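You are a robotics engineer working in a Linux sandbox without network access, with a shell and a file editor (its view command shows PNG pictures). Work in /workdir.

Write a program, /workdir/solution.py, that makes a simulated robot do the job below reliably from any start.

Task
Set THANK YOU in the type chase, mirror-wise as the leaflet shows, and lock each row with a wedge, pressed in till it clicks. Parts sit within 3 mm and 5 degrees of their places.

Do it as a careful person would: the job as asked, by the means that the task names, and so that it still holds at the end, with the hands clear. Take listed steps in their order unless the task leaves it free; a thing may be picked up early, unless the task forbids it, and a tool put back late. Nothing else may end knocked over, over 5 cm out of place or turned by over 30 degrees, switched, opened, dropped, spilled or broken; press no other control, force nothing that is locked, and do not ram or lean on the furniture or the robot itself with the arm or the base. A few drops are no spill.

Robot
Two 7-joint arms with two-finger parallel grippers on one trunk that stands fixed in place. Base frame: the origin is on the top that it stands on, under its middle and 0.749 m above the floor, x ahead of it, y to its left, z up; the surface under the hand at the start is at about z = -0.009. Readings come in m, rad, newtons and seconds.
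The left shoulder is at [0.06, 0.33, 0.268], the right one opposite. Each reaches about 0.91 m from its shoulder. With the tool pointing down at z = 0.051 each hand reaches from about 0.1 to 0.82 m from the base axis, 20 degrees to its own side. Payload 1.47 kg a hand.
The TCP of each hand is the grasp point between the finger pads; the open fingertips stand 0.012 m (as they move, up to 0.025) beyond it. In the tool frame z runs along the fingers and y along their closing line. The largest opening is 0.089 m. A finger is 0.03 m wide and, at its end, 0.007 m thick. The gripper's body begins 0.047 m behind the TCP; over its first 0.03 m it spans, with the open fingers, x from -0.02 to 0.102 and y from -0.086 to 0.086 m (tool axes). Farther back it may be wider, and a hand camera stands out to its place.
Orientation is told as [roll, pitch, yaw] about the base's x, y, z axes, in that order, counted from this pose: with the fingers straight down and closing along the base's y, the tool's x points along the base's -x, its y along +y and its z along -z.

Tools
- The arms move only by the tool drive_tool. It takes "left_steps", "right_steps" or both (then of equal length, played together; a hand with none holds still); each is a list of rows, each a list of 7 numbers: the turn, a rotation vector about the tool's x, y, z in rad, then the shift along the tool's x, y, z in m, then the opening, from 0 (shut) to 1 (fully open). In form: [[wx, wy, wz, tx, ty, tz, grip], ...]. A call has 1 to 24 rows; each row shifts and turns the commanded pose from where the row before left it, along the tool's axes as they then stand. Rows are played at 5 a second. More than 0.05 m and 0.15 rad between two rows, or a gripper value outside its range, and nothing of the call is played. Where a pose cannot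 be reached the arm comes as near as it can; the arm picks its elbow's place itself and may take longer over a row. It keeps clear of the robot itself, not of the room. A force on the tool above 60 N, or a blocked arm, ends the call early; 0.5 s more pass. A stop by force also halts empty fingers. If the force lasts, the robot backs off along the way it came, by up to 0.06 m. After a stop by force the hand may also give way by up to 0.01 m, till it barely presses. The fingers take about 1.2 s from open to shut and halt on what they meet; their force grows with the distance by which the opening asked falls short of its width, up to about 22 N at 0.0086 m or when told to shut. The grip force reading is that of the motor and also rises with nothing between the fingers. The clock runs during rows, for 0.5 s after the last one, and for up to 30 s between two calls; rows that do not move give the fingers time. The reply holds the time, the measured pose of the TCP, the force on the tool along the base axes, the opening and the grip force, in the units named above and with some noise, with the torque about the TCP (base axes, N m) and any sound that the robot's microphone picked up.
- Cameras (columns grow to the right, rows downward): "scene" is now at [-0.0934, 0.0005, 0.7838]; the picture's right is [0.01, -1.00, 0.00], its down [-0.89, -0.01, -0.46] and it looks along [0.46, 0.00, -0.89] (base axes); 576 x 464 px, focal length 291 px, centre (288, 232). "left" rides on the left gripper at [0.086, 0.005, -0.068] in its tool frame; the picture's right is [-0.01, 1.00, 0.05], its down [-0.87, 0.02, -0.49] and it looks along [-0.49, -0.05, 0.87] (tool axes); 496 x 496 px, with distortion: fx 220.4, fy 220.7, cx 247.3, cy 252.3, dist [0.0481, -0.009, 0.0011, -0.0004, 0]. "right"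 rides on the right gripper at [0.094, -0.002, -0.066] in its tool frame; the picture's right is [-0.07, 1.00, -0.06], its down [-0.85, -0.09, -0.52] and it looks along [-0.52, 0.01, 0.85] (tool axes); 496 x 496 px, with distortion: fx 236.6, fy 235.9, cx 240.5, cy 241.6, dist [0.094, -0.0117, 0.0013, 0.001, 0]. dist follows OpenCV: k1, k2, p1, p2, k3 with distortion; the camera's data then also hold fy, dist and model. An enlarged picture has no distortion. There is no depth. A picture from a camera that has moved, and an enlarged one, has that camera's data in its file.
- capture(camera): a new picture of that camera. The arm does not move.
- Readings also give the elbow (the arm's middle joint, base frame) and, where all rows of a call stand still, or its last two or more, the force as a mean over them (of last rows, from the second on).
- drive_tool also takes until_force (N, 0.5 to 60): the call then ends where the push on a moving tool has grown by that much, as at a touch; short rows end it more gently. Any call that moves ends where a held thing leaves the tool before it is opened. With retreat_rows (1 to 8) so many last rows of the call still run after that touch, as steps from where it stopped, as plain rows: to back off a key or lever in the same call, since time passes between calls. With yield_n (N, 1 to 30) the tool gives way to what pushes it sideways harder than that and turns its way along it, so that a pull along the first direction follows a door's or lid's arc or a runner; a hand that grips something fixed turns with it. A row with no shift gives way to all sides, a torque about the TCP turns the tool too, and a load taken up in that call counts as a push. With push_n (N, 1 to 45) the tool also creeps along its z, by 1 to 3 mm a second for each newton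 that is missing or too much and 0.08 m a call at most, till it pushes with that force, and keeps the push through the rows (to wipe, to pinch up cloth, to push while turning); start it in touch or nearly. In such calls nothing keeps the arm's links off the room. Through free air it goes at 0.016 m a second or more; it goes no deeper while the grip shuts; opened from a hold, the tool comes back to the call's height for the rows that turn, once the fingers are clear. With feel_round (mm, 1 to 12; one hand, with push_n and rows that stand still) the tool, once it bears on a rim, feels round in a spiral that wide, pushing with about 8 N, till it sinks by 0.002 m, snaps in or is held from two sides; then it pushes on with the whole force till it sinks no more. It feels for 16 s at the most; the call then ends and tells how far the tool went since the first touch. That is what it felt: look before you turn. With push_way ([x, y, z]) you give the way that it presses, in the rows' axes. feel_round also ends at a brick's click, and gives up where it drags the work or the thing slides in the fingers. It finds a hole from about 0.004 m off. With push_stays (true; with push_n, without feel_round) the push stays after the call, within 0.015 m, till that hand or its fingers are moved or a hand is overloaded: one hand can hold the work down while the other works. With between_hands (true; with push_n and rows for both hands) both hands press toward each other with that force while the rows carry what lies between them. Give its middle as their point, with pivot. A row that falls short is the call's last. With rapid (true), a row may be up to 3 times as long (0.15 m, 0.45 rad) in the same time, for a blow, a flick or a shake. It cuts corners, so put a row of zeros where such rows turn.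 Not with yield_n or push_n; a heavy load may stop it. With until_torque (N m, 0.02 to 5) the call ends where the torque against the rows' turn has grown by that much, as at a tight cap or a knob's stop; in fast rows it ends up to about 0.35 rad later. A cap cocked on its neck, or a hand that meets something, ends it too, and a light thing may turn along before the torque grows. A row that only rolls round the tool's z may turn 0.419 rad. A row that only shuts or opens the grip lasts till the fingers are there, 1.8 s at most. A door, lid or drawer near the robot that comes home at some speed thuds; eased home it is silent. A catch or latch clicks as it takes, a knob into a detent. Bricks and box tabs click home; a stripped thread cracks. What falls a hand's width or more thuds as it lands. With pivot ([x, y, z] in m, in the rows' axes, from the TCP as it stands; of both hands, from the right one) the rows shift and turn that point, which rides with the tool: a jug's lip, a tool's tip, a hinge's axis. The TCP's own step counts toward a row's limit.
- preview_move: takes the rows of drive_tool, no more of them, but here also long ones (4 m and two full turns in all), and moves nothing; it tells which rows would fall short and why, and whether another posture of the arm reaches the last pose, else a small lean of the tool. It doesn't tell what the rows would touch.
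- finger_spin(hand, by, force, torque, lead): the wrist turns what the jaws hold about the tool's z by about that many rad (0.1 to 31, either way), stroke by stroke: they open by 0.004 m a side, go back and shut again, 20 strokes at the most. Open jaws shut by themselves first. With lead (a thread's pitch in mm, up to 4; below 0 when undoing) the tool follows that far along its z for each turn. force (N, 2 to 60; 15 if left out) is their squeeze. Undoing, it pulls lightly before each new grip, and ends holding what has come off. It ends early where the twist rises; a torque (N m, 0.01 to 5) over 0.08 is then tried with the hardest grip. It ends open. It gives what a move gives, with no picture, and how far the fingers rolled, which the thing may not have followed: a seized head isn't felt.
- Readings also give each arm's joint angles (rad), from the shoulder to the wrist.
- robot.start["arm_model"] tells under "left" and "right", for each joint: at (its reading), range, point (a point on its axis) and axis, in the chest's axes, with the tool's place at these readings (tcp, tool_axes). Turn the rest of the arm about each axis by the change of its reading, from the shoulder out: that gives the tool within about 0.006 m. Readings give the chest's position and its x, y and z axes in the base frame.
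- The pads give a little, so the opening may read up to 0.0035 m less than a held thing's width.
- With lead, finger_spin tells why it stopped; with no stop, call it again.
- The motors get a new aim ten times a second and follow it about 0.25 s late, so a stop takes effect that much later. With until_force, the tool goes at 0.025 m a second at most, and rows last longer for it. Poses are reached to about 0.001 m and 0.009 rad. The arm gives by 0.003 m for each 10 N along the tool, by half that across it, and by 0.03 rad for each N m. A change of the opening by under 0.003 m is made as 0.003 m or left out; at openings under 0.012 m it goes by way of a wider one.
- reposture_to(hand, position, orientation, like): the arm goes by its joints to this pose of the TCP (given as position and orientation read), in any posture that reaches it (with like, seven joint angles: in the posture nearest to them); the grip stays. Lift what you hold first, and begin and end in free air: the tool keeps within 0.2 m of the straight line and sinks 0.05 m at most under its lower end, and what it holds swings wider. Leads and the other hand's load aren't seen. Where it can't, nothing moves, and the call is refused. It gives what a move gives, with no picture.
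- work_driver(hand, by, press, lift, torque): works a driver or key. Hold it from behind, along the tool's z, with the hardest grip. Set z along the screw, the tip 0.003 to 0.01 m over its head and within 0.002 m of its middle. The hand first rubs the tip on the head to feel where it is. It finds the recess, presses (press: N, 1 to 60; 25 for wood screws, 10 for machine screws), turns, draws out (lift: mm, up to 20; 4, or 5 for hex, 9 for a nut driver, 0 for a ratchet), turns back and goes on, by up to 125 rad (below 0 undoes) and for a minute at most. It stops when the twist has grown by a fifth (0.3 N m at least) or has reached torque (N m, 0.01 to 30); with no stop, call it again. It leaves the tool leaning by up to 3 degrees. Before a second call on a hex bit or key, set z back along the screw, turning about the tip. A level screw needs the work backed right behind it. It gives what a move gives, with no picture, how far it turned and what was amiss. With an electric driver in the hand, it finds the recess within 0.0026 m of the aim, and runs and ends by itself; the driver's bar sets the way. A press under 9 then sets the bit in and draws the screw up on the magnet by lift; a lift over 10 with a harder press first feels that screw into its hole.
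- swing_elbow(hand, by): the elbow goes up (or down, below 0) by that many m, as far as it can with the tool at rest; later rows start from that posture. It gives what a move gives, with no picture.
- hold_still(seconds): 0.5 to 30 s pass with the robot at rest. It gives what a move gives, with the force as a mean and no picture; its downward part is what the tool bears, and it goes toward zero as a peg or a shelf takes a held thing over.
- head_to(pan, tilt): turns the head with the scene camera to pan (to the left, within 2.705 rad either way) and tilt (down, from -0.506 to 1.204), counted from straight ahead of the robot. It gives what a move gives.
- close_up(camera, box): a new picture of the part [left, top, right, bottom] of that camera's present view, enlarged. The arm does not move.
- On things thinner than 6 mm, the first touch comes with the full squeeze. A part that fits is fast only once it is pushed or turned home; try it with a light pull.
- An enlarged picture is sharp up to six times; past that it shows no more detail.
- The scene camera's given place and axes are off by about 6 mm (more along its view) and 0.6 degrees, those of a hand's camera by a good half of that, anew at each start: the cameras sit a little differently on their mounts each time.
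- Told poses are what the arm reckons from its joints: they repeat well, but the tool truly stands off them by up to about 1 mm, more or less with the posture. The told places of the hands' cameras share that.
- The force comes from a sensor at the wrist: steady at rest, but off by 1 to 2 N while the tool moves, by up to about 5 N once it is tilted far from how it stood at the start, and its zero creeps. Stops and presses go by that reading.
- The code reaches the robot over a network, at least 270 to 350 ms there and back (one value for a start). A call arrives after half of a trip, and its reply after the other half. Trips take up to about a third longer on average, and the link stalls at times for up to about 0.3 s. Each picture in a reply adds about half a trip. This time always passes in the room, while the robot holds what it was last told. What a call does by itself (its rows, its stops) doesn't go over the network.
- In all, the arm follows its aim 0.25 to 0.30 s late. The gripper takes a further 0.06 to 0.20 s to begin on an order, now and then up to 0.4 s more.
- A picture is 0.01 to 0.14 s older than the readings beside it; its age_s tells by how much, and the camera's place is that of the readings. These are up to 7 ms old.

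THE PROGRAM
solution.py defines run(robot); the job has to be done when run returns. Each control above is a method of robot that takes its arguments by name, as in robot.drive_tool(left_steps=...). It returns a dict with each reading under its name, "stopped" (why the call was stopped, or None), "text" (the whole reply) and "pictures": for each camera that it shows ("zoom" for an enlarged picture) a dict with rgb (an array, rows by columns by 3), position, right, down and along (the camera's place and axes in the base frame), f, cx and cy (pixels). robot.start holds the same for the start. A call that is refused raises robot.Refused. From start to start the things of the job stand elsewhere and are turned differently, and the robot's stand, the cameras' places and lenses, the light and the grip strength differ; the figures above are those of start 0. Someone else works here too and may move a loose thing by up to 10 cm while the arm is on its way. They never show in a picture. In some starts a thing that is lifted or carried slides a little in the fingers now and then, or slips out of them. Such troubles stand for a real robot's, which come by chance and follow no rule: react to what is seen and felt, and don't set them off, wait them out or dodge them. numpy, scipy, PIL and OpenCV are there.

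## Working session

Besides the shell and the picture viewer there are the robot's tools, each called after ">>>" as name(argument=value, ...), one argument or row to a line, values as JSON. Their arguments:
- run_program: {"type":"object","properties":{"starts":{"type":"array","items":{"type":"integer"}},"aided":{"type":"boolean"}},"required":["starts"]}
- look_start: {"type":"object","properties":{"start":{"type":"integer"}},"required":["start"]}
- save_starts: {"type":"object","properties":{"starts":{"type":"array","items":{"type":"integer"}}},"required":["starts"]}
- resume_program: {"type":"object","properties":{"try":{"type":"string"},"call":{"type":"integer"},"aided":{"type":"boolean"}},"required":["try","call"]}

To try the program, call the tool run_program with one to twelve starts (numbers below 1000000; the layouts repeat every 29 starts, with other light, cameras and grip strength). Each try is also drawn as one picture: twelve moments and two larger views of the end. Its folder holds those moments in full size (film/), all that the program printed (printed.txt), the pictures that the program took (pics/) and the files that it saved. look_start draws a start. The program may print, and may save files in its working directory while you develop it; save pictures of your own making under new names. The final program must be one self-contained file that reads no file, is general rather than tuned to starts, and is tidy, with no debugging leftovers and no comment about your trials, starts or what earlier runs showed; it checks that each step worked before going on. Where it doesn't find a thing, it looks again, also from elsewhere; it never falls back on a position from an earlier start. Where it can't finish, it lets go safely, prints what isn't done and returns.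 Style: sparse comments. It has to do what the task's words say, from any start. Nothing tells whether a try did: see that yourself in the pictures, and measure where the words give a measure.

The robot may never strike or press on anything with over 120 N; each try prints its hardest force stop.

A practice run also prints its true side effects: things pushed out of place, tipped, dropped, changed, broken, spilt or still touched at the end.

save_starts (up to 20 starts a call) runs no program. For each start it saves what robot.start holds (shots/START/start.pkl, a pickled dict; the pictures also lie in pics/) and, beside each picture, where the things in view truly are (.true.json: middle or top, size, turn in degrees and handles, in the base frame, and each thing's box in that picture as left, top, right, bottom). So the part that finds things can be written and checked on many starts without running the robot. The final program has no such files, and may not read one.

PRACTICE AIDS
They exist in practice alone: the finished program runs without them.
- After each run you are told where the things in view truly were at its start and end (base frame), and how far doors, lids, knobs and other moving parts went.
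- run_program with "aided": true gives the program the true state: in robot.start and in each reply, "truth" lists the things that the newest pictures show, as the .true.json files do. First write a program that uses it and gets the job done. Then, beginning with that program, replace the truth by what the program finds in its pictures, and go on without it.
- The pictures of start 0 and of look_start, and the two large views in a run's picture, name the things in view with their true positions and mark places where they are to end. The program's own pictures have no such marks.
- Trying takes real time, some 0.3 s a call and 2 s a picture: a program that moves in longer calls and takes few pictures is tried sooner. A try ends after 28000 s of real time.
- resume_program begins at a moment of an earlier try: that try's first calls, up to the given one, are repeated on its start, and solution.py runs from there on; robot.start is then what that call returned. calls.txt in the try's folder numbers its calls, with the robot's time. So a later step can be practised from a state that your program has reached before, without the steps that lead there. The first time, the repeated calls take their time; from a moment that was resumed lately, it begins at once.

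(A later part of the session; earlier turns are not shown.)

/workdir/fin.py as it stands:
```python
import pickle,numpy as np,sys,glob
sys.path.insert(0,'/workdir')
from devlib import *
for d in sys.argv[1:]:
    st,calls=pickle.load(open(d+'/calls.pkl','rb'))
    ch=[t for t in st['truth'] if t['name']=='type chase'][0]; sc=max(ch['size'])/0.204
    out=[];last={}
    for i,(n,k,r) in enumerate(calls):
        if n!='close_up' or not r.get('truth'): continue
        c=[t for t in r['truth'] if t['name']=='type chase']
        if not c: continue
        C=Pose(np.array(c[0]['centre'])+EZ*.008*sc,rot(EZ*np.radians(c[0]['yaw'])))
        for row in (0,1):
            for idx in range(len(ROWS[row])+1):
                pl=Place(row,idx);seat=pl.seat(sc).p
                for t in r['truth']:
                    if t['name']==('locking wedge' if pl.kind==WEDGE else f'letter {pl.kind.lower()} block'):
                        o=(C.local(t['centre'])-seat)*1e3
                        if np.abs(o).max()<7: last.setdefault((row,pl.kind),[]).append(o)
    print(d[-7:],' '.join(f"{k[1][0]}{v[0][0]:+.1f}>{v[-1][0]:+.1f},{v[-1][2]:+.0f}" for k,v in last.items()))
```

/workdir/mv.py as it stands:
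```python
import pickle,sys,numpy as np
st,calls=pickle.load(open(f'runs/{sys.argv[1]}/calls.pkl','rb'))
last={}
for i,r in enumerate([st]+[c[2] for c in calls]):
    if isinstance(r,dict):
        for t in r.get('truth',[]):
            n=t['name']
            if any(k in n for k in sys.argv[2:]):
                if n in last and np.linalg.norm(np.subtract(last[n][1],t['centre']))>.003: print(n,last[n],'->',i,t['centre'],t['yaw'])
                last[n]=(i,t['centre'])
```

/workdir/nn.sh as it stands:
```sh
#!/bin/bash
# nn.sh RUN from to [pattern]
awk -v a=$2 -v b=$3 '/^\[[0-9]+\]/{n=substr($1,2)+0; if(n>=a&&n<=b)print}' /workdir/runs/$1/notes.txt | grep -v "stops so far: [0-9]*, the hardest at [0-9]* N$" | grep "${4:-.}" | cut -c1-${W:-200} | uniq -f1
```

View /workdir/v1.png

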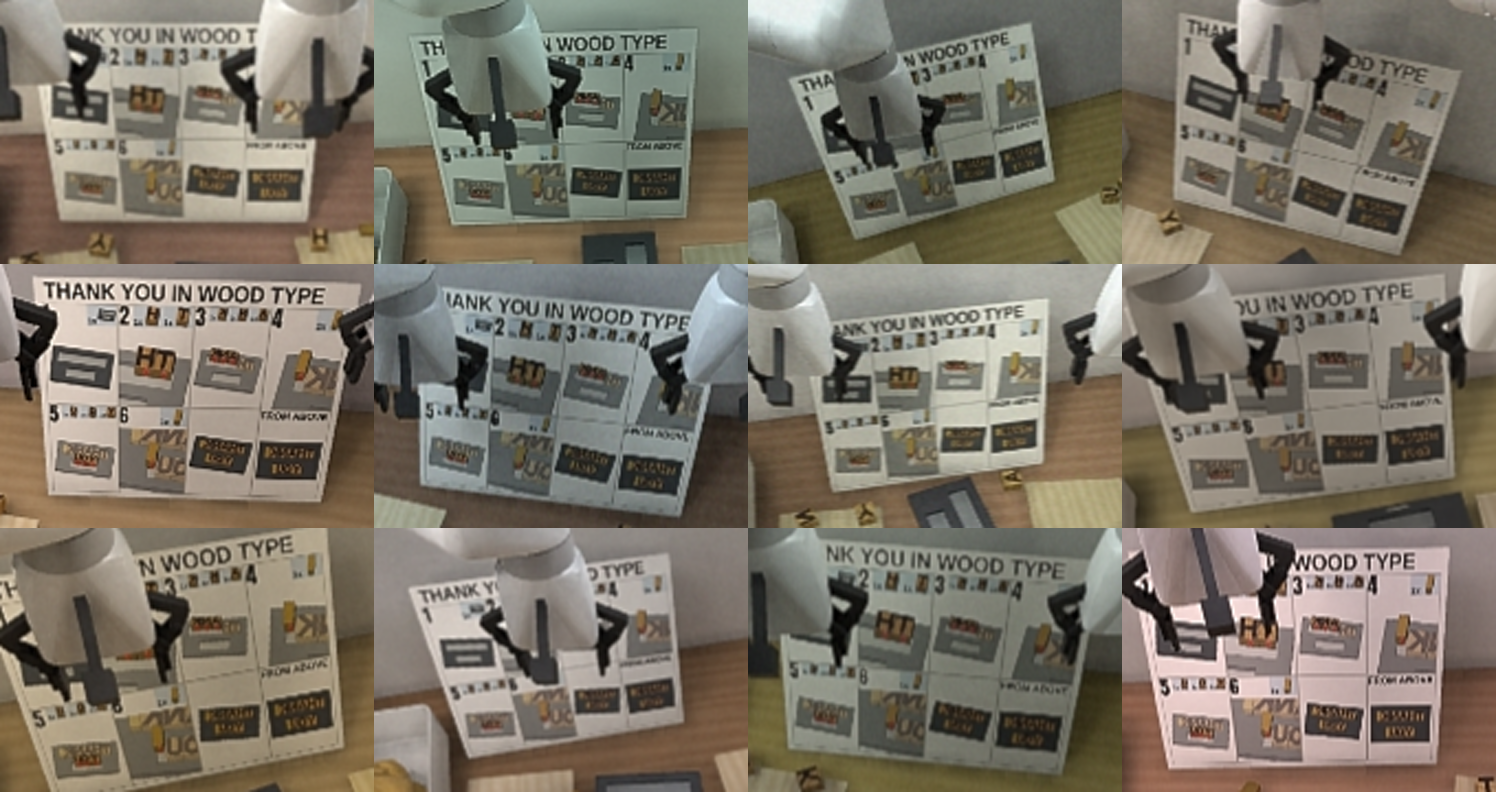

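>>> run_program(
  starts=[41,34,35,44,45,46,47,48,78,60,66,71],
  aided=true,
)

```text
start 41: the program ran to its end; ended at 719 s after 367 calls; force stops 0; side effects: none; picture: runs/021_start41/film.png
truly, at the start (base frame, m): type chase middle [0.297, -0.124, 0.008], turned 116.0 degrees; letter t block middle [0.387, -0.359, 0.02], turned -103.0 degrees; letter h block middle [0.349, 0.167, 0.02], turned -70.0 degrees; letter a block middle [0.447, 0.082, 0.02], turned 4.0 degrees; letter n block middle [0.377, 0.055, 0.02], turned -138.0 degrees; letter k block middle [0.366, -0.442, 0.02], turned 168.0 degrees; letter y block middle [0.201, -0.366, 0.02], turned 147.0 degrees; letter o block middle [0.273, 0.055, 0.02], turned -67.0 degrees; letter u block middle [0.274, -0.411, 0.02], turned 32.0 degrees; locking wedge middle [0.484, -0.016, 0.013], turned -19.0 degrees; locking wedge middle [0.203, -0.295, 0.015], turned 47.0 degrees; type leaflet middle [0.611, -0.13, 0.132], turned -104.0 degrees; right type board middle [0.291, -0.367, 0.004], turned -112.0 degrees; left type board middle [0.389, 0.104, 0.004], turned -107.0 degrees
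truly, at the end (base frame, m): type chase middle [0.297, -0.124, 0.008], turned 116.0 degrees; letter t block middle [0.239, -0.073, 0.018], turned 116.0 degrees; letter h block middle [0.251, -0.098, 0.018], turned -64.0 degrees; letter a block middle [0.265, -0.127, 0.018], turned 116.0 degrees; letter n block middle [0.279, -0.156, 0.018], turned 116.0 degrees; letter k block middle [0.293, -0.184, 0.018], turned 116.0 degrees; letter y block middle [0.309, -0.081, 0.018], turned 116.0 degrees; letter o block middle [0.322, -0.108, 0.018], turned -64.0 degrees; letter u block middle [0.334, -0.132, 0.018], turned 116.0 degrees; locking wedge middle [0.343, -0.151, 0.017], turned -64.0 degrees; locking wedge middle [0.304, -0.207, 0.017], turned 116.0 degrees; right type board middle [0.291, -0.367, 0.004], turned -112.0 degrees; yellow star t-shirt middle [0.53, 0.32, 0.036], its own corners (two of the hem, then the upper outer ends) [[0.518, 0.241, 0.006], [0.525, 0.314, 0.005], [0.636, 0.347, 0.005], [0.443, 0.282, 0.005]], the middle of its top edge [0.57, 0.397, 0.009], 20% lying open; shirt basket middle [0.538, 0.315, 0.046], turned -12.0 degrees; left type board middle [0.389, 0.104, 0.004], turned -107.0 degrees; mailer leaflet middle [0.556, 0.687, 0.152], turned -102.0 degrees
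THANK YOU is set and both rows are locked.
calls 367 cpu 34 troubles []

start 34: the program ran to its end; ended at 836 s after 417 calls; force stops 0; side effects: none; picture: runs/021_start34/film.png
truly, at the start (base frame, m): type chase middle [0.373, -0.052, 0.002], turned -159.0 degrees; letter t block middle [0.269, -0.174, 0.007], turned 98.0 degrees; letter h block middle [0.35, -0.21, 0.013], turned 155.0 degrees; letter a block middle [0.486, -0.157, 0.006], turned 10.0 degrees; letter n block middle [0.385, 0.226, 0.013], turned 33.0 degrees; letter k block middle [0.255, 0.193, 0.013], turned 53.0 degrees; letter y block middle [0.4, 0.119, 0.013], turned 107.0 degrees; letter o block middle [0.375, -0.371, 0.013], turned -106.0 degrees; letter u block middle [0.264, 0.084, 0.013], turned 107.0 degrees; locking wedge middle [0.264, 0.267, 0.009], turned 87.0 degrees; locking wedge middle [0.285, -0.274, 0.009], turned -113.0 degrees; left type board middle [0.308, 0.176, -0.002], turned -84.0 degrees; type leaflet middle [0.592, 0.0, 0.127], turned -79.0 degrees; right type board middle [0.385, -0.287, -0.002], turned -86.0 degrees; yellow star t-shirt middle [0.347, 0.442, 0.03], its own corners (two of the hem, then the upper outer ends) [[0.367, 0.365, 0.0], [0.344, 0.434, 0.0], [0.434, 0.509, -0.001], [0.282, 0.373, -0.001]], the middle of its top edge [0.353, 0.529, 0.003], 20% lying open; shirt basket middle [0.356, 0.44, 0.04], turned 11.0 degrees
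truly, at the end (base frame, m): type chase middle [0.372, -0.052, 0.002], turned -159.0 degrees; letter t block middle [0.318, -0.102, 0.012], turned -159.0 degrees; letter h block middle [0.344, -0.093, 0.012], turned -160.0 degrees; letter a block middle [0.372, -0.082, 0.012], turned -159.0 degrees; letter n block middle [0.401, -0.071, 0.012], turned 21.0 degrees; letter k block middle [0.429, -0.061, 0.012], turned -159.0 degrees; letter y block middle [0.331, -0.036, 0.012], turned -159.0 degrees; letter o block middle [0.359, -0.026, 0.012], turned 21.0 degrees; letter u block middle [0.383, -0.017, 0.012], turned -159.0 degrees; locking wedge middle [0.402, -0.01, 0.01], turned 21.0 degrees; locking wedge middle [0.452, -0.052, 0.01], turned -159.0 degrees; yellow star t-shirt middle [0.347, 0.442, 0.03], its own corners (two of the hem, then the upper outer ends) [[0.367, 0.365, 0.0], [0.344, 0.434, 0.0], [0.434, 0.509, -0.001], [0.282, 0.373, -0.001]], the middle of its top edge [0.353, 0.529, 0.003], 20% lying open; shirt basket middle [0.356, 0.44, 0.04], turned 11.0 degrees; right type board middle [0.385, -0.287, -0.002], turned -86.0 degrees; left type board middle [0.308, 0.176, -0.002], turned -84.0 degrees; mailer leaflet middle [0.225, 0.79, 0.147], turned -79.0 degrees
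THANK YOU is set and both rows are locked.
calls 417 cpu 46 troubles []

start 35: the program ran to its end; ended at 785 s after 389 calls; force stops 0; side effects: none; picture: runs/021_start35/film.png
truly, at the start (base frame, m): type chase middle [0.338, -0.058, 0.004], turned 93.0 degrees; letter t block middle [0.388, -0.348, 0.016], turned -103.0 degrees; letter h block middle [0.221, 0.229, 0.016], turned 7.0 degrees; letter a block middle [0.194, -0.168, 0.012], turned -169.0 degrees; letter n block middle [0.274, 0.242, 0.016], turned -106.0 degrees; letter k block middle [0.231, 0.134, 0.016], turned -161.0 degrees; letter y block middle [0.367, 0.142, 0.016], turned -123.0 degrees; letter o block middle [0.376, -0.307, 0.016], turned -51.0 degrees; letter u block middle [0.243, -0.321, 0.016], turned -157.0 degrees; locking wedge middle [0.269, 0.12, 0.011], turned -48.0 degrees; locking wedge middle [0.281, -0.245, 0.011], turned -32.0 degrees; type leaflet middle [0.542, 0.055, 0.129], turned -90.0 degrees; left type board middle [0.271, 0.197, 0.0], turned -87.0 degrees; right type board middle [0.287, -0.267, 0.0], turned -89.0 degrees; yellow star t-shirt middle [0.357, 0.455, 0.032], its own corners (two of the hem, then the upper outer ends) [[0.365, 0.376, 0.001], [0.354, 0.448, 0.001], [0.454, 0.507, 0.001], [0.282, 0.398, 0.001]], the middle of its top edge [0.377, 0.539, 0.005], 20% lying open; shirt basket middle [0.367, 0.452, 0.038], turned 2.0 degrees
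truly, at the end (base frame, m): type chase middle [0.338, -0.058, 0.004], turned 93.0 degrees; letter t block middle [0.305, 0.009, 0.014], turned 93.0 degrees; letter h block middle [0.306, -0.018, 0.014], turned -87.0 degrees; letter a block middle [0.308, -0.049, 0.014], turned 93.0 degrees; letter n block middle [0.311, -0.08, 0.014], turned -86.0 degrees; letter k block middle [0.313, -0.111, 0.014], turned 94.0 degrees; letter y block middle [0.364, -0.024, 0.014], turned 93.0 degrees; letter o block middle [0.367, -0.053, 0.014], turned -87.0 degrees; letter u block middle [0.368, -0.08, 0.014], turned 94.0 degrees; locking wedge middle [0.369, -0.099, 0.013], turned -87.0 degrees; locking wedge middle [0.314, -0.135, 0.013], turned -86.0 degrees; yellow star t-shirt middle [0.357, 0.455, 0.032], its own corners (two of the hem, then the upper outer ends) [[0.365, 0.376, 0.001], [0.354, 0.448, 0.001], [0.454, 0.507, 0.001], [0.282, 0.398, 0.001]], the middle of its top edge [0.377, 0.539, 0.005], 20% lying open; shirt basket middle [0.367, 0.452, 0.038], turned 2.0 degrees; right type board middle [0.287, -0.267, 0.0], turned -89.0 degrees; left type board middle [0.271, 0.197, 0.0], turned -87.0 degrees; type leaflet middle [0.542, 0.055, 0.129], turned -90.0 degrees
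THANK YOU is set and both rows are locked.
calls 389 cpu 24 troubles []

start 44: the program ran to its end; ended at 822 s after 422 calls; force stops 0; side effects: none; picture: runs/021_start44/film.png
truly, at the start (base frame, m): type chase middle [0.333, -0.032, 0.0], turned -12.0 degrees; letter t block middle [0.278, -0.174, 0.008], turned -158.0 degrees; letter h block middle [0.221, 0.289, 0.011], turned -151.0 degrees; letter a block middle [0.405, -0.362, 0.007], turned -96.0 degrees; letter n block middle [0.392, -0.205, 0.011], turned 4.0 degrees; letter k block middle [0.241, -0.22, 0.011], turned -6.0 degrees; letter y block middle [0.37, 0.279, 0.011], turned 40.0 degrees; letter o block middle [0.35, 0.174, 0.011], turned 158.0 degrees; letter u block middle [0.271, 0.219, 0.011], turned 35.0 degrees; locking wedge middle [0.159, 0.166, -0.001], turned 7.0 degrees; locking wedge middle [0.39, -0.326, 0.007], turned 8.0 degrees; type leaflet middle [0.569, 0.001, 0.125], turned -86.0 degrees; yellow star t-shirt middle [0.345, 0.451, 0.028], its own corners (two of the hem, then the upper outer ends) [[0.357, 0.372, -0.002], [0.342, 0.443, -0.002], [0.438, 0.51, -0.003], [0.274, 0.388, -0.003]], the middle of its top edge [0.359, 0.536, 0.001], 21% lying open; shirt basket middle [0.354, 0.449, 0.033], turned 6.0 degrees; left type board middle [0.273, 0.215, -0.004], turned -84.0 degrees; right type board middle [0.321, -0.268, -0.004], turned -84.0 degrees
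truly, at the end (base frame, m): type chase middle [0.332, -0.03, 0.0], turned -12.0 degrees; letter t block middle [0.398, -0.018, 0.009], turned -12.0 degrees; letter h block middle [0.374, -0.012, 0.009], turned 168.0 degrees; letter a block middle [0.347, -0.006, 0.009], turned -12.0 degrees; letter n block middle [0.319, 0.0, 0.009], turned -12.0 degrees; letter k block middle [0.292, 0.006, 0.009], turned -12.0 degrees; letter y block middle [0.355, -0.062, 0.009], turned -12.0 degrees; letter o block middle [0.329, -0.055, 0.009], turned 168.0 degrees; letter u block middle [0.306, -0.05, 0.009], turned -12.0 degrees; locking wedge middle [0.27, 0.01, 0.008], turned 168.0 degrees; locking wedge middle [0.288, -0.047, 0.008], turned 168.0 degrees; yellow star t-shirt middle [0.345, 0.451, 0.028], its own corners (two of the hem, then the upper outer ends) [[0.357, 0.372, -0.002], [0.342, 0.443, -0.002], [0.438, 0.51, -0.003], [0.274, 0.388, -0.003]], the middle of its top edge [0.359, 0.536, 0.001], 21% lying open; shirt basket middle [0.354, 0.449, 0.033], turned 6.0 degrees; right type board middle [0.321, -0.268, -0.004], turned -84.0 degrees; left type board middle [0.273, 0.215, -0.004], turned -84.0 degrees
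THANK YOU is set and both rows are locked.
calls 422 cpu 38 troubles ['[344] TROUBLE the fingers did not close on the wedge', '[348] TROUBLE the wedge is not where it was']

start 45: the program ran to its end; ended at 696 s after 366 calls; force stops 0; side effects: none; picture: runs/021_start45/film.png
truly, at the start (base frame, m): type chase middle [0.328, -0.118, -0.001], turned 13.0 degrees; letter t block middle [0.275, 0.221, 0.01], turned -139.0 degrees; letter h block middle [0.403, 0.128, 0.01], turned -100.0 degrees; letter a block middle [0.426, -0.364, 0.01], turned -142.0 degrees; letter n block middle [0.429, 0.072, 0.01], turned 131.0 degrees; letter k block middle [0.271, 0.094, 0.01], turned -169.0 degrees; letter y block middle [0.313, -0.336, 0.01], turned 102.0 degrees; letter o block middle [0.409, -0.254, 0.01], turned -153.0 degrees; letter u block middle [0.445, -0.294, 0.01], turned -133.0 degrees; locking wedge middle [0.326, 0.224, 0.006], turned 106.0 degrees; locking wedge middle [0.244, -0.248, 0.003], turned -126.0 degrees; type leaflet middle [0.618, -0.019, 0.123], turned -82.0 degrees; left type board middle [0.343, 0.158, -0.006], turned -85.0 degrees; right type board middle [0.372, -0.307, -0.006], turned -83.0 degrees
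truly, at the end (base frame, m): type chase middle [0.328, -0.118, -0.001], turned 13.0 degrees; letter t block middle [0.389, -0.075, 0.009], turned 13.0 degrees; letter h block middle [0.362, -0.08, 0.009], turned -167.0 degrees; letter a block middle [0.332, -0.088, 0.009], turned 13.0 degrees; letter n block middle [0.302, -0.095, 0.009], turned -167.0 degrees; letter k block middle [0.272, -0.101, 0.009], turned 13.0 degrees; letter y block middle [0.366, -0.139, 0.009], turned 13.0 degrees; letter o block middle [0.337, -0.146, 0.009], turned -167.0 degrees; letter u block middle [0.312, -0.151, 0.009], turned 13.0 degrees; locking wedge middle [0.292, -0.156, 0.007], turned 13.0 degrees; locking wedge middle [0.247, -0.107, 0.007], turned 13.0 degrees; yellow star t-shirt middle [0.419, 0.411, 0.026], its own corners (two of the hem, then the upper outer ends) [[0.43, 0.332, -0.004], [0.416, 0.403, -0.004], [0.513, 0.467, -0.005], [0.346, 0.35, -0.005]], the middle of its top edge [0.435, 0.496, -0.001], 20% lying open; shirt basket middle [0.428, 0.408, 0.032], turned 4.0 degrees; right type board middle [0.372, -0.307, -0.006], turned -83.0 degrees; left type board middle [0.343, 0.158, -0.006], turned -85.0 degrees; mailer leaflet middle [0.34, 0.77, 0.143], turned -86.0 degrees
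THANK YOU is set and both rows are locked.
calls 366 cpu 21 troubles ['[70] TROUBLE the fingers did not close on the T', '[76] TROUBLE the T is not where it was']

start 46: the program ran to its end; ended at 726 s after 352 calls; force stops 0; side effects: none; picture: runs/021_start46/film.png
truly, at the start (base frame, m): type chase middle [0.381, 0.018, 0.001], turned -92.0 degrees; letter t block middle [0.332, -0.202, 0.013], turned -35.0 degrees; letter h block middle [0.301, 0.249, 0.013], turned -104.0 degrees; letter a block middle [0.449, -0.27, 0.013], turned -46.0 degrees; letter n block middle [0.435, -0.144, 0.013], turned -146.0 degrees; letter k block middle [0.337, 0.316, 0.013], turned 46.0 degrees; letter y block middle [0.408, 0.223, 0.013], turned 21.0 degrees; letter o block middle [0.305, 0.165, 0.013], turned -46.0 degrees; letter u block middle [0.516, -0.23, 0.013], turned -134.0 degrees; locking wedge middle [0.23, 0.138, 0.008], turned -114.0 degrees; locking wedge middle [0.41, -0.223, 0.008], turned 92.0 degrees; type leaflet middle [0.625, 0.064, 0.125], turned -76.0 degrees; right type board middle [0.416, -0.221, -0.003], turned -71.0 degrees; left type board middle [0.305, 0.236, -0.003], turned -80.0 degrees; yellow star t-shirt middle [0.342, 0.499, 0.028], its own corners (two of the hem, then the upper outer ends) [[0.364, 0.423, -0.002], [0.34, 0.491, -0.002], [0.427, 0.569, -0.003], [0.28, 0.429, -0.003]], the middle of its top edge [0.346, 0.586, 0.001], 20% lying open; shirt basket middle [0.352, 0.498, 0.035], turned 13.0 degrees
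truly, at the end (base frame, m): type chase middle [0.381, 0.018, 0.001], turned -92.0 degrees; letter t block middle [0.408, -0.055, 0.011], turned -92.0 degrees; letter h block middle [0.409, -0.026, 0.011], turned 88.0 degrees; letter a block middle [0.411, 0.005, 0.011], turned -92.0 degrees; letter n block middle [0.412, 0.038, 0.011], turned -92.0 degrees; letter k block middle [0.412, 0.07, 0.011], turned -92.0 degrees; letter y block middle [0.35, -0.015, 0.011], turned -92.0 degrees; letter o block middle [0.351, 0.016, 0.011], turned -92.0 degrees; letter u block middle [0.353, 0.043, 0.011], turned -92.0 degrees; locking wedge middle [0.414, 0.095, 0.01], turned 88.0 degrees; locking wedge middle [0.353, 0.064, 0.01], turned 88.0 degrees; yellow star t-shirt middle [0.342, 0.499, 0.028], its own corners (two of the hem, then the upper outer ends) [[0.364, 0.423, -0.002], [0.34, 0.491, -0.002], [0.427, 0.569, -0.003], [0.28, 0.429, -0.003]], the middle of its top edge [0.346, 0.586, 0.001], 20% lying open; shirt basket middle [0.352, 0.498, 0.035], turned 13.0 degrees; left type board middle [0.305, 0.236, -0.003], turned -80.0 degrees; right type board middle [0.416, -0.221, -0.003], turned -71.0 degrees
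THANK YOU is set and both rows are locked.
calls 352 cpu 20 troubles ['[90] TROUBLE the H sits badly in the fingers']

start 47: the program ran to its end; ended at 648 s after 343 calls; force stops 0; side effects: none; picture: runs/021_start47/film.png
truly, at the start (base frame, m): type chase middle [0.264, -0.084, 0.001], turned 179.0 degrees; letter t block middle [0.239, 0.095, 0.013], turned -54.0 degrees; letter h block middle [0.282, 0.2, 0.013], turned 94.0 degrees; letter a block middle [0.202, -0.276, 0.013], turned -87.0 degrees; letter n block middle [0.323, 0.073, 0.013], turned -122.0 degrees; letter k block middle [0.384, -0.245, 0.005], turned -78.0 degrees; letter y block middle [0.335, 0.125, 0.013], turned -16.0 degrees; letter o block middle [0.257, -0.272, 0.013], turned 63.0 degrees; letter u block middle [0.293, -0.4, 0.013], turned -149.0 degrees; locking wedge middle [0.203, 0.147, 0.008], turned -135.0 degrees; locking wedge middle [0.261, -0.33, 0.008], turned 154.0 degrees; type leaflet middle [0.563, -0.107, 0.125], turned -92.0 degrees; right type board middle [0.278, -0.351, -0.004], turned -98.0 degrees; left type board middle [0.3, 0.142, -0.004], turned -97.0 degrees; yellow star t-shirt middle [0.405, 0.375, 0.028], its own corners (two of the hem, then the upper outer ends) [[0.406, 0.295, -0.002], [0.401, 0.368, -0.003], [0.506, 0.419, -0.003], [0.326, 0.324, -0.003]], the middle of its top edge [0.432, 0.457, 0.001], 20% lying open; shirt basket middle [0.415, 0.371, 0.033], turned -3.0 degrees
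truly, at the end (base frame, m): type chase middle [0.264, -0.084, 0.001], turned 179.0 degrees; letter t block middle [0.19, -0.113, 0.011], turned 179.0 degrees; letter h block middle [0.219, -0.114, 0.011], turned 179.0 degrees; letter a block middle [0.251, -0.114, 0.011], turned 179.0 degrees; letter n block middle [0.284, -0.114, 0.011], turned 179.0 degrees; letter k block middle [0.317, -0.114, 0.011], turned 179.0 degrees; letter y block middle [0.229, -0.053, 0.011], turned 179.0 degrees; letter o block middle [0.261, -0.053, 0.011], turned -1.0 degrees; letter u block middle [0.288, -0.054, 0.011], turned 180.0 degrees; locking wedge middle [0.31, -0.054, 0.01], turned 179.0 degrees; locking wedge middle [0.343, -0.115, 0.01], turned 180.0 degrees; yellow star t-shirt middle [0.405, 0.375, 0.028], its own corners (two of the hem, then the upper outer ends) [[0.406, 0.295, -0.002], [0.401, 0.368, -0.003], [0.506, 0.419, -0.003], [0.326, 0.324, -0.003]], the middle of its top edge [0.432, 0.457, 0.001], 20% lying open; shirt basket middle [0.415, 0.371, 0.033], turned -3.0 degrees; right type board middle [0.278, -0.351, -0.004], turned -98.0 degrees; left type board middle [0.3, 0.142, -0.004], turned -97.0 degrees; mailer leaflet middle [0.372, 0.742, 0.145], turned -93.0 degrees
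THANK YOU is set and both rows are locked.
calls 343 cpu 26 troubles ['[311] TROUBLE the wedge is not in the fingers']

start 48: the program ran to its end; ended at 596 s after 320 calls; force stops 0; side effects: none; picture: runs/021_start48/film.png
truly, at the start (base frame, m): type chase middle [0.377, -0.062, 0.0], turned 177.0 degrees; letter t block middle [0.431, -0.372, 0.008], turned -51.0 degrees; letter h block middle [0.351, 0.259, 0.011], turned 117.0 degrees; letter a block middle [0.321, -0.372, 0.009], turned -172.0 degrees; letter n block middle [0.516, 0.256, 0.011], turned -127.0 degrees; letter k block middle [0.398, -0.275, 0.011], turned 79.0 degrees; letter y block middle [0.444, 0.115, 0.011], turned -79.0 degrees; letter o block middle [0.355, -0.307, 0.011], turned 132.0 degrees; letter u block middle [0.357, 0.198, 0.011], turned -81.0 degrees; locking wedge middle [0.301, 0.213, 0.007], turned 137.0 degrees; locking wedge middle [0.299, -0.225, 0.007], turned 48.0 degrees; type leaflet middle [0.637, -0.145, 0.125], turned -93.0 degrees; yellow star t-shirt middle [0.481, 0.433, 0.028], its own corners (two of the hem, then the upper outer ends) [[0.483, 0.354, -0.003], [0.477, 0.427, -0.003], [0.581, 0.479, -0.003], [0.402, 0.382, -0.003]], the middle of its top edge [0.506, 0.516, 0.001], 20% lying open; shirt basket middle [0.49, 0.43, 0.032], turned -2.0 degrees; left type board middle [0.389, 0.203, -0.004], turned -104.0 degrees; right type board middle [0.355, -0.274, -0.004], turned -85.0 degrees
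truly, at the end (base frame, m): type chase middle [0.377, -0.062, 0.0], turned 177.0 degrees; letter t block middle [0.309, -0.087, 0.01], turned 177.0 degrees; letter h block middle [0.335, -0.088, 0.01], turned -3.0 degrees; letter a block middle [0.365, -0.089, 0.01], turned 177.0 degrees; letter n block middle [0.395, -0.091, 0.01], turned -3.0 degrees; letter k block middle [0.424, -0.093, 0.01], turned 177.0 degrees; letter y block middle [0.346, -0.033, 0.01], turned 177.0 degrees; letter o block middle [0.375, -0.034, 0.01], turned 177.0 degrees; letter u block middle [0.4, -0.035, 0.01], turned 177.0 degrees; locking wedge middle [0.42, -0.037, 0.008], turned 177.0 degrees; locking wedge middle [0.448, -0.093, 0.008], turned -3.0 degrees; right type board middle [0.355, -0.274, -0.004], turned -85.0 degrees; yellow star t-shirt middle [0.481, 0.433, 0.028], its own corners (two of the hem, then the upper outer ends) [[0.483, 0.354, -0.003], [0.477, 0.427, -0.003], [0.581, 0.479, -0.003], [0.402, 0.382, -0.003]], the middle of its top edge [0.506, 0.516, 0.001], 20% lying open; shirt basket middle [0.49, 0.43, 0.032], turned -2.0 degrees; left type board middle [0.389, 0.203, -0.004], turned -104.0 degrees; type leaflet middle [0.637, -0.145, 0.125], turned -93.0 degrees
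THANK YOU is set and both rows are locked.
calls 320 cpu 18 troubles []

start 78: the program ran to its end; ended at 809 s after 400 calls; force stops 0; side effects: none; picture: runs/021_start78/film.png
truly, at the start (base frame, m): type chase middle [0.268, -0.083, 0.001], turned -24.0 degrees; letter t block middle [0.307, -0.264, 0.013], turned -129.0 degrees; letter h block middle [0.208, 0.107, 0.013], turned 119.0 degrees; letter a block middle [0.154, -0.353, 0.013], turned -126.0 degrees; letter n block middle [0.261, -0.237, 0.013], turned -158.0 degrees; letter k block middle [0.374, 0.147, 0.013], turned -46.0 degrees; letter y block middle [0.347, 0.063, 0.013], turned -176.0 degrees; letter o block middle [0.292, 0.168, 0.013], turned 95.0 degrees; letter u block middle [0.347, -0.401, 0.013], turned -61.0 degrees; locking wedge middle [0.252, 0.082, 0.008], turned 166.0 degrees; locking wedge middle [0.159, -0.234, 0.0], turned -157.0 degrees; type leaflet middle [0.522, -0.168, 0.126], turned -96.0 degrees; left type board middle [0.292, 0.141, -0.003], turned -95.0 degrees; right type board middle [0.251, -0.333, -0.003], turned -78.0 degrees
truly, at the end (base frame, m): type chase middle [0.267, -0.078, 0.001], turned -25.0 degrees; letter t block middle [0.341, -0.081, 0.011], turned -25.0 degrees; letter h block middle [0.316, -0.07, 0.011], turned 155.0 degrees; letter a block middle [0.289, -0.057, 0.011], turned -25.0 degrees; letter n block middle [0.261, -0.044, 0.011], turned 155.0 degrees; letter k block middle [0.233, -0.031, 0.011], turned -25.0 degrees; letter y block middle [0.284, -0.118, 0.011], turned -25.0 degrees; letter o block middle [0.257, -0.106, 0.011], turned 155.0 degrees; letter u block middle [0.234, -0.094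, 0.011], turned -25.0 degrees; locking wedge middle [0.211, -0.02, 0.01], turned 155.0 degrees; locking wedge middle [0.216, -0.086, 0.01], turned -25.0 degrees; yellow star t-shirt middle [0.4, 0.375, 0.029], its own corners (two of the hem, then the upper outer ends) [[0.399, 0.296, -0.001], [0.396, 0.368, -0.002], [0.501, 0.418, -0.002], [0.32, 0.325, -0.002]], the middle of its top edge [0.428, 0.458, 0.002], 21% lying open; shirt basket middle [0.409, 0.372, 0.034], turned -4.0 degrees; right type board middle [0.251, -0.333, -0.003], turned -78.0 degrees; type leaflet middle [0.522, -0.168, 0.126], turned -96.0 degrees; left type board middle [0.292, 0.141, -0.003], turned -95.0 degrees
THANK YOU is set and both rows are locked.
calls 400 cpu 46 troubles ['[272] TROUBLE the fingers did not close on the O', '[278] TROUBLE the O is not where it was', '[330] TROUBLE the fingers met something on the way to the wedge']

start 60: the program ran to its end; ended at 748 s after 375 calls; force stops 0; side effects: none; picture: runs/021_start60/film.png
truly, at the start (base frame, m): type chase middle [0.263, -0.031, 0.0], turned -11.0 degrees; letter t block middle [0.185, -0.164, 0.007], turned 21.0 degrees; letter h block middle [0.398, 0.28, 0.012], turned 127.0 degrees; letter a block middle [0.257, -0.249, 0.012], turned -140.0 degrees; letter n block middle [0.275, -0.186, 0.012], turned 65.0 degrees; letter k block middle [0.294, 0.284, 0.012], turned -101.0 degrees; letter y block middle [0.427, 0.165, 0.012], turned -6.0 degrees; letter o block middle [0.371, 0.224, 0.012], turned 20.0 degrees; letter u block middle [0.375, -0.316, 0.012], turned 30.0 degrees; locking wedge middle [0.233, 0.266, 0.007], turned 161.0 degrees; locking wedge middle [0.335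, -0.187, 0.007], turned 87.0 degrees; type leaflet middle [0.55, -0.03, 0.124], turned -95.0 degrees; left type board middle [0.335, 0.226, -0.004], turned -97.0 degrees; right type board middle [0.302, -0.25, -0.004], turned -99.0 degrees; yellow star t-shirt middle [0.438, 0.459, 0.027], its own corners (two of the hem, then the upper outer ends) [[0.437, 0.38, -0.003], [0.434, 0.453, -0.003], [0.539, 0.502, -0.003], [0.358, 0.41, -0.003]], the middle of its top edge [0.466, 0.542, 0.001], 20% lying open; shirt basket middle [0.447, 0.456, 0.035], turned -4.0 degrees
truly, at the end (base frame, m): type chase middle [0.263, -0.029, 0.0], turned -12.0 degrees; letter t block middle [0.338, -0.015, 0.01], turned -12.0 degrees; letter h block middle [0.311, -0.009, 0.01], turned -12.0 degrees; letter a block middle [0.281, -0.002, 0.01], turned -12.0 degrees; letter n block middle [0.249, 0.004, 0.01], turned -12.0 degrees; letter k block middle [0.219, 0.01, 0.01], turned -12.0 degrees; letter y block middle [0.29, -0.065, 0.01], turned -12.0 degrees; letter o block middle [0.26, -0.058, 0.01], turned -12.0 degrees; letter u block middle [0.235, -0.053, 0.01], turned -12.0 degrees; locking wedge middle [0.214, -0.048, 0.009], turned -12.0 degrees; locking wedge middle [0.194, 0.016, 0.009], turned 169.0 degrees; yellow star t-shirt middle [0.438, 0.459, 0.027], its own corners (two of the hem, then the upper outer ends) [[0.437, 0.38, -0.003], [0.434, 0.453, -0.003], [0.539, 0.502, -0.003], [0.358, 0.41, -0.003]], the middle of its top edge [0.466, 0.542, 0.001], 20% lying open; shirt basket middle [0.447, 0.456, 0.035], turned -4.0 degrees; right type board middle [0.302, -0.25, -0.004], turned -99.0 degrees; left type board middle [0.335, 0.226, -0.004], turned -97.0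 degrees
THANK YOU is set and both rows are locked.
calls 375 cpu 33 troubles ['[78] TROUBLE the T is not in the fingers']

start 66: the program ran to its end; ended at 1094 s after 536 calls; force stops 0; side effects: none; picture: runs/021_start66/film.png
truly, at the start (base frame, m): type chase middle [0.267, -0.154, 0.004], turned 0.0 degrees; letter t block middle [0.342, -0.316, 0.015], turned 72.0 degrees; letter h block middle [0.374, -0.41, 0.015], turned -9.0 degrees; letter a block middle [0.26, -0.431, 0.015], turned -66.0 degrees; letter n block middle [0.45, 0.08, 0.015], turned -148.0 degrees; letter k block middle [0.339, 0.128, 0.015], turned -127.0 degrees; letter y block middle [0.509, 0.148, 0.012], turned -146.0 degrees; letter o block middle [0.28, -0.288, 0.015], turned -177.0 degrees; letter u block middle [0.299, 0.0, 0.015], turned 102.0 degrees; locking wedge middle [0.41, 0.139, 0.01], turned 161.0 degrees; locking wedge middle [0.249, -0.274, 0.01], turned 148.0 degrees; type leaflet middle [0.574, -0.222, 0.128], turned -101.0 degrees; left type board middle [0.377, 0.074, -0.001], turned -104.0 degrees; right type board middle [0.309, -0.376, -0.001], turned -102.0 degrees; yellow star t-shirt middle [0.509, 0.308, 0.031], its own corners (two of the hem, then the upper outer ends) [[0.5, 0.229, 0.001], [0.504, 0.302, 0.001], [0.614, 0.34, 0.0], [0.424, 0.267, 0.0]], the middle of its top edge [0.545, 0.387, 0.004], 20% lying open; shirt basket middle [0.517, 0.303, 0.04], turned -10.0 degrees
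truly, at the end (base frame, m): type chase middle [0.267, -0.154, 0.004], turned 0.0 degrees; letter t block middle [0.339, -0.124, 0.014], turned 0.0 degrees; letter h block middle [0.31, -0.125, 0.014], turned 0.0 degrees; letter a block middle [0.278, -0.124, 0.014], turned 0.0 degrees; letter n block middle [0.246, -0.125, 0.014], turned -180.0 degrees; letter k block middle [0.214, -0.125, 0.014], turned 0.0 degrees; letter y block middle [0.301, -0.184, 0.014], turned 0.0 degrees; letter o block middle [0.27, -0.184, 0.014], turned 0.0 degrees; letter u block middle [0.243, -0.184, 0.014], turned 0.0 degrees; locking wedge middle [0.222, -0.184, 0.012], turned 0.0 degrees; locking wedge middle [0.188, -0.124, 0.012], turned -180.0 degrees; right type board middle [0.309, -0.376, -0.001], turned -102.0 degrees; yellow star t-shirt middle [0.509, 0.308, 0.031], its own corners (two of the hem, then the upper outer ends) [[0.5, 0.229, 0.001], [0.504, 0.302, 0.001], [0.614, 0.34, 0.0], [0.424, 0.267, 0.0]], the middle of its top edge [0.545, 0.387, 0.004], 20% lying open; shirt basket middle [0.517, 0.303, 0.04], turned -10.0 degrees; type leaflet middle [0.574, -0.222, 0.128], turned -101.0 degrees; mailer leaflet middle [0.518, 0.676, 0.148], turned -100.0 degrees
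THANK YOU is set and both rows are locked.
calls 536 cpu 73 troubles ['[128] TROUBLE the N is not in the fingers', '[309] TROUBLE the Y is not in the fingers', '[437] TROUBLE the wedge is not in the fingers']

start 71: the program ran to its end; ended at 733 s after 377 calls; force stops 0; side effects: none; picture: runs/021_start71/film.png
truly, at the start (base frame, m): type chase middle [0.183, -0.101, 0.0], turned 0.0 degrees; letter t block middle [0.403, -0.196, 0.004], turned -38.0 degrees; letter h block middle [0.337, 0.108, 0.012], turned 43.0 degrees; letter a block middle [0.311, -0.411, 0.009], turned -168.0 degrees; letter n block middle [0.319, -0.36, 0.012], turned 102.0 degrees; letter k block middle [0.173, 0.184, 0.012], turned 5.0 degrees; letter y block middle [0.367, -0.292, 0.012], turned 47.0 degrees; letter o block middle [0.272, 0.219, 0.012], turned -56.0 degrees; letter u block middle [0.151, 0.11, 0.012], turned -14.0 degrees; locking wedge middle [0.327, 0.236, 0.008], turned 84.0 degrees; locking wedge middle [0.301, -0.224, 0.007], turned 91.0 degrees; type leaflet middle [0.523, -0.052, 0.125], turned -82.0 degrees; right type board middle [0.319, -0.311, -0.003], turned -89.0 degrees; left type board middle [0.243, 0.157, -0.003], turned -91.0 degrees
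truly, at the end (base frame, m): type chase middle [0.183, -0.101, 0.0], turned 0.0 degrees; letter t block middle [0.251, -0.073, 0.01], turned 0.0 degrees; letter h block middle [0.224, -0.074, 0.01], turned 0.0 degrees; letter a block middle [0.194, -0.073, 0.01], turned 0.0 degrees; letter n block middle [0.163, -0.073, 0.01], turned 180.0 degrees; letter k block middle [0.134, -0.073, 0.01], turned 0.0 degrees; letter y block middle [0.215, -0.13, 0.01], turned 0.0 degrees; letter o block middle [0.186, -0.129, 0.01], turned 180.0 degrees; letter u block middle [0.161, -0.13, 0.01], turned 0.0 degrees; locking wedge middle [0.141, -0.129, 0.009], turned 0.0 degrees; locking wedge middle [0.109, -0.073, 0.009], turned 180.0 degrees; yellow star t-shirt middle [0.29, 0.411, 0.028], its own corners (two of the hem, then the upper outer ends) [[0.307, 0.334, -0.002], [0.288, 0.404, -0.003], [0.38, 0.475, -0.003], [0.223, 0.345, -0.003]], the middle of its top edge [0.3, 0.498, 0.001], 21% lying open; shirt basket middle [0.3, 0.41, 0.033], turned 9.0 degrees; right type board middle [0.319, -0.311, -0.003], turned -89.0 degrees; left type board middle [0.243, 0.157, -0.003], turned -91.0 degrees; type leaflet middle [0.523, -0.052, 0.125], turned -82.0 degrees
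THANK YOU is set and both rows are locked.
calls 377 cpu 28 troubles []
```

```bash
cd /workdir; python3 fin.py runs/021* | sed 's/[+-][0-9.]*>//g'; for s in 78 60 44; do python3 mv.py 021_start$s chase | cut -c1-100; done; W=110 ./nn.sh 021_start78 0 999 'push' | head -20; W=120 ./nn.sh 021_start46 82 92; grep -h "sits badly" -B3 runs/016*/notes.txt runs/021*/notes.txt | grep held
```

```text
start34 T+0.2,+0 H-0.1,+0 A+0.1,+0 N+0.1,+0 K+0.6,+0 w-0.1,-0 Y+0.2,+0 O+0.2,+0 U-0.4,+0 w-0.4,-0
start35 T-0.2,+0 H+0.3,+0 A-0.2,+0 N-0.0,+0 K-0.6,+0 w-0.3,+1 Y-0.0,+0 O+0.9,+0 U-1.0,+0 w+0.5,+1
start41 T+0.2,-0 H+0.8,-0 A+0.2,-0 N+0.3,-0 K+0.6,-0 w+0.2,+1 Y-0.3,-0 O+0.7,-0 U-0.1,-0 w+0.1,+1
start44 T-0.8,-0 H-0.4,-0 A-0.2,-0 N-0.2,-0 K+0.0,-0 w-0.2,+1 Y-0.7,-0 O-0.1,-0 U-0.6,-0 w-0.2,+1
start45 T-0.3,+0 H-0.0,+0 A-0.2,+0 N+0.6,+0 K+0.8,+0 w-0.4,-0 Y-0.6,+0 O-0.2,+0 U-0.2,+0 w-0.1,-0
start46 T+0.6,-0 H+0.1,-0 A+0.8,-0 N+0.2,-0 K-0.0,-0 w+0.1,+1 Y+0.2,-0 O+0.3,-0 U-0.6,-0 w-0.3,+1
start47 T+0.4,-1 H+0.6,-1 A+1.0,-1 N+1.3,-1 K+0.7,-1 w+0.5,+0 Y+0.9,-1 O+0.8,-1 U+0.5,-1 w+0.3,+0
start48 T+0.1,+0 H+0.7,+0 A+0.2,+0 N+0.3,+0 K+0.8,+0 w+0.2,+0 Y+0.9,+0 O+1.0,+0 U+0.3,+0 w-0.0,+0
start60 T+0.0,-0 H+0.5,-0 A+1.0,-0 N+0.5,-0 K+1.1,-0 w+0.3,+1 Y+0.5,-0 O+0.4,-0 U+0.7,-0 w+0.1,+1
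start66 T+0.2,-0 H-0.1,-0 A-0.2,-0 N+0.4,-0 K+0.3,-0 w-0.4,-1 Y-0.0,-0 O+0.3,-0 U-0.4,-0 w-0.1,-1
start71 T+0.5,+0 H+0.5,+0 A+0.4,+0 N+0.1,+0 K+1.1,+0 w-0.1,+1 Y+0.0,+0 O+0.5,+0 U+0.2,+0 w+0.2,+1
start78 T-0.5,+0 H-0.3,+0 A+0.3,+0 N+0.7,+0 K+0.4,+0 w+0.0,+1 Y-0.3,+0 O+0.2,+0 U-0.6,+0 w+0.2,+1
[225] pushed [-0.15  0.55  1.44] [-0.6 -1.3  2.4] False
[235] push 3.00 [209.6 -24.7  45.8] [0.1 0.9 3.4]
[236] push 16.00 [209.7 -25.4  45.7] [-0.7  0.8 14.8]
[237] push 30.00 [209.6 -24.8  45.5] [-0.8 -0.7 28.8]
[238] push 45.00 [209.1 -24.9  44.6] [-0.7 -1.  45.5]
[239] push 30.00 [209.2 -25.   44.7] [ 0.2 -1.7 29.7]
[240] push 16.00 [208.9 -23.3  44.7] [ 0.3 -0.6 15.6]
[241] push 3.00 [207.1 -20.   44.7] [ 0.3 -0.2  3.4]
[376] pushed [0.79 0.47 1.27] [ 0.2  0.2 -0.1] False
[386] push 3.00 [215.4 -87.8  45.7] [-0.1 -0.3  3.1]
[387] push 16.00 [215.3 -87.9  45.5] [-0.7 -0.2 16.6]
[388] push 30.00 [215.1 -88.1  45.3] [-0.5  0.7 30.1]
[389] push 45.00 [215.1 -87.9  44.6] [ 0.1 -1.5 43.9]
[390] push 30.00 [215.1 -87.9  44.7] [ 0.9 -2.4 29.7]
[391] push 16.00 [214.3 -85.3  44.5] [ 0.9 -2.1 15.3]
[392] push 3.00 [212.9 -82.5  44.9] [ 0.1 -0.1  3.4]
[82]   refit H [300.37 249.25  13.57] y75.5 t0.5 0.89 moved [ 0.86 -0.01  0.92]
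[82]   refit K [336.84 316.12  13.18] y46.6 t0.5 0.88 moved [-0.5  -0.28  1.86]
[85] gripped 36.00 36.07 [-0.3 -0.1  0.2] [ 0.32 -0.21 -0.7 ]
[89] held [ 0.36 -0.13 -1.53] 0.00 0.88
[90] chase [380.88  17.74   9.87] y-91.9 t0.0 0.93
[90] TROUBLE the H sits badly in the fingers
[92] held [-0.15  0.31  0.31] 0.00 0.86
[226] held [ 0.67  0.47 -1.02] 5.70 0.86
[89] held [ 0.36 -0.13 -1.53] 0.00 0.88
```

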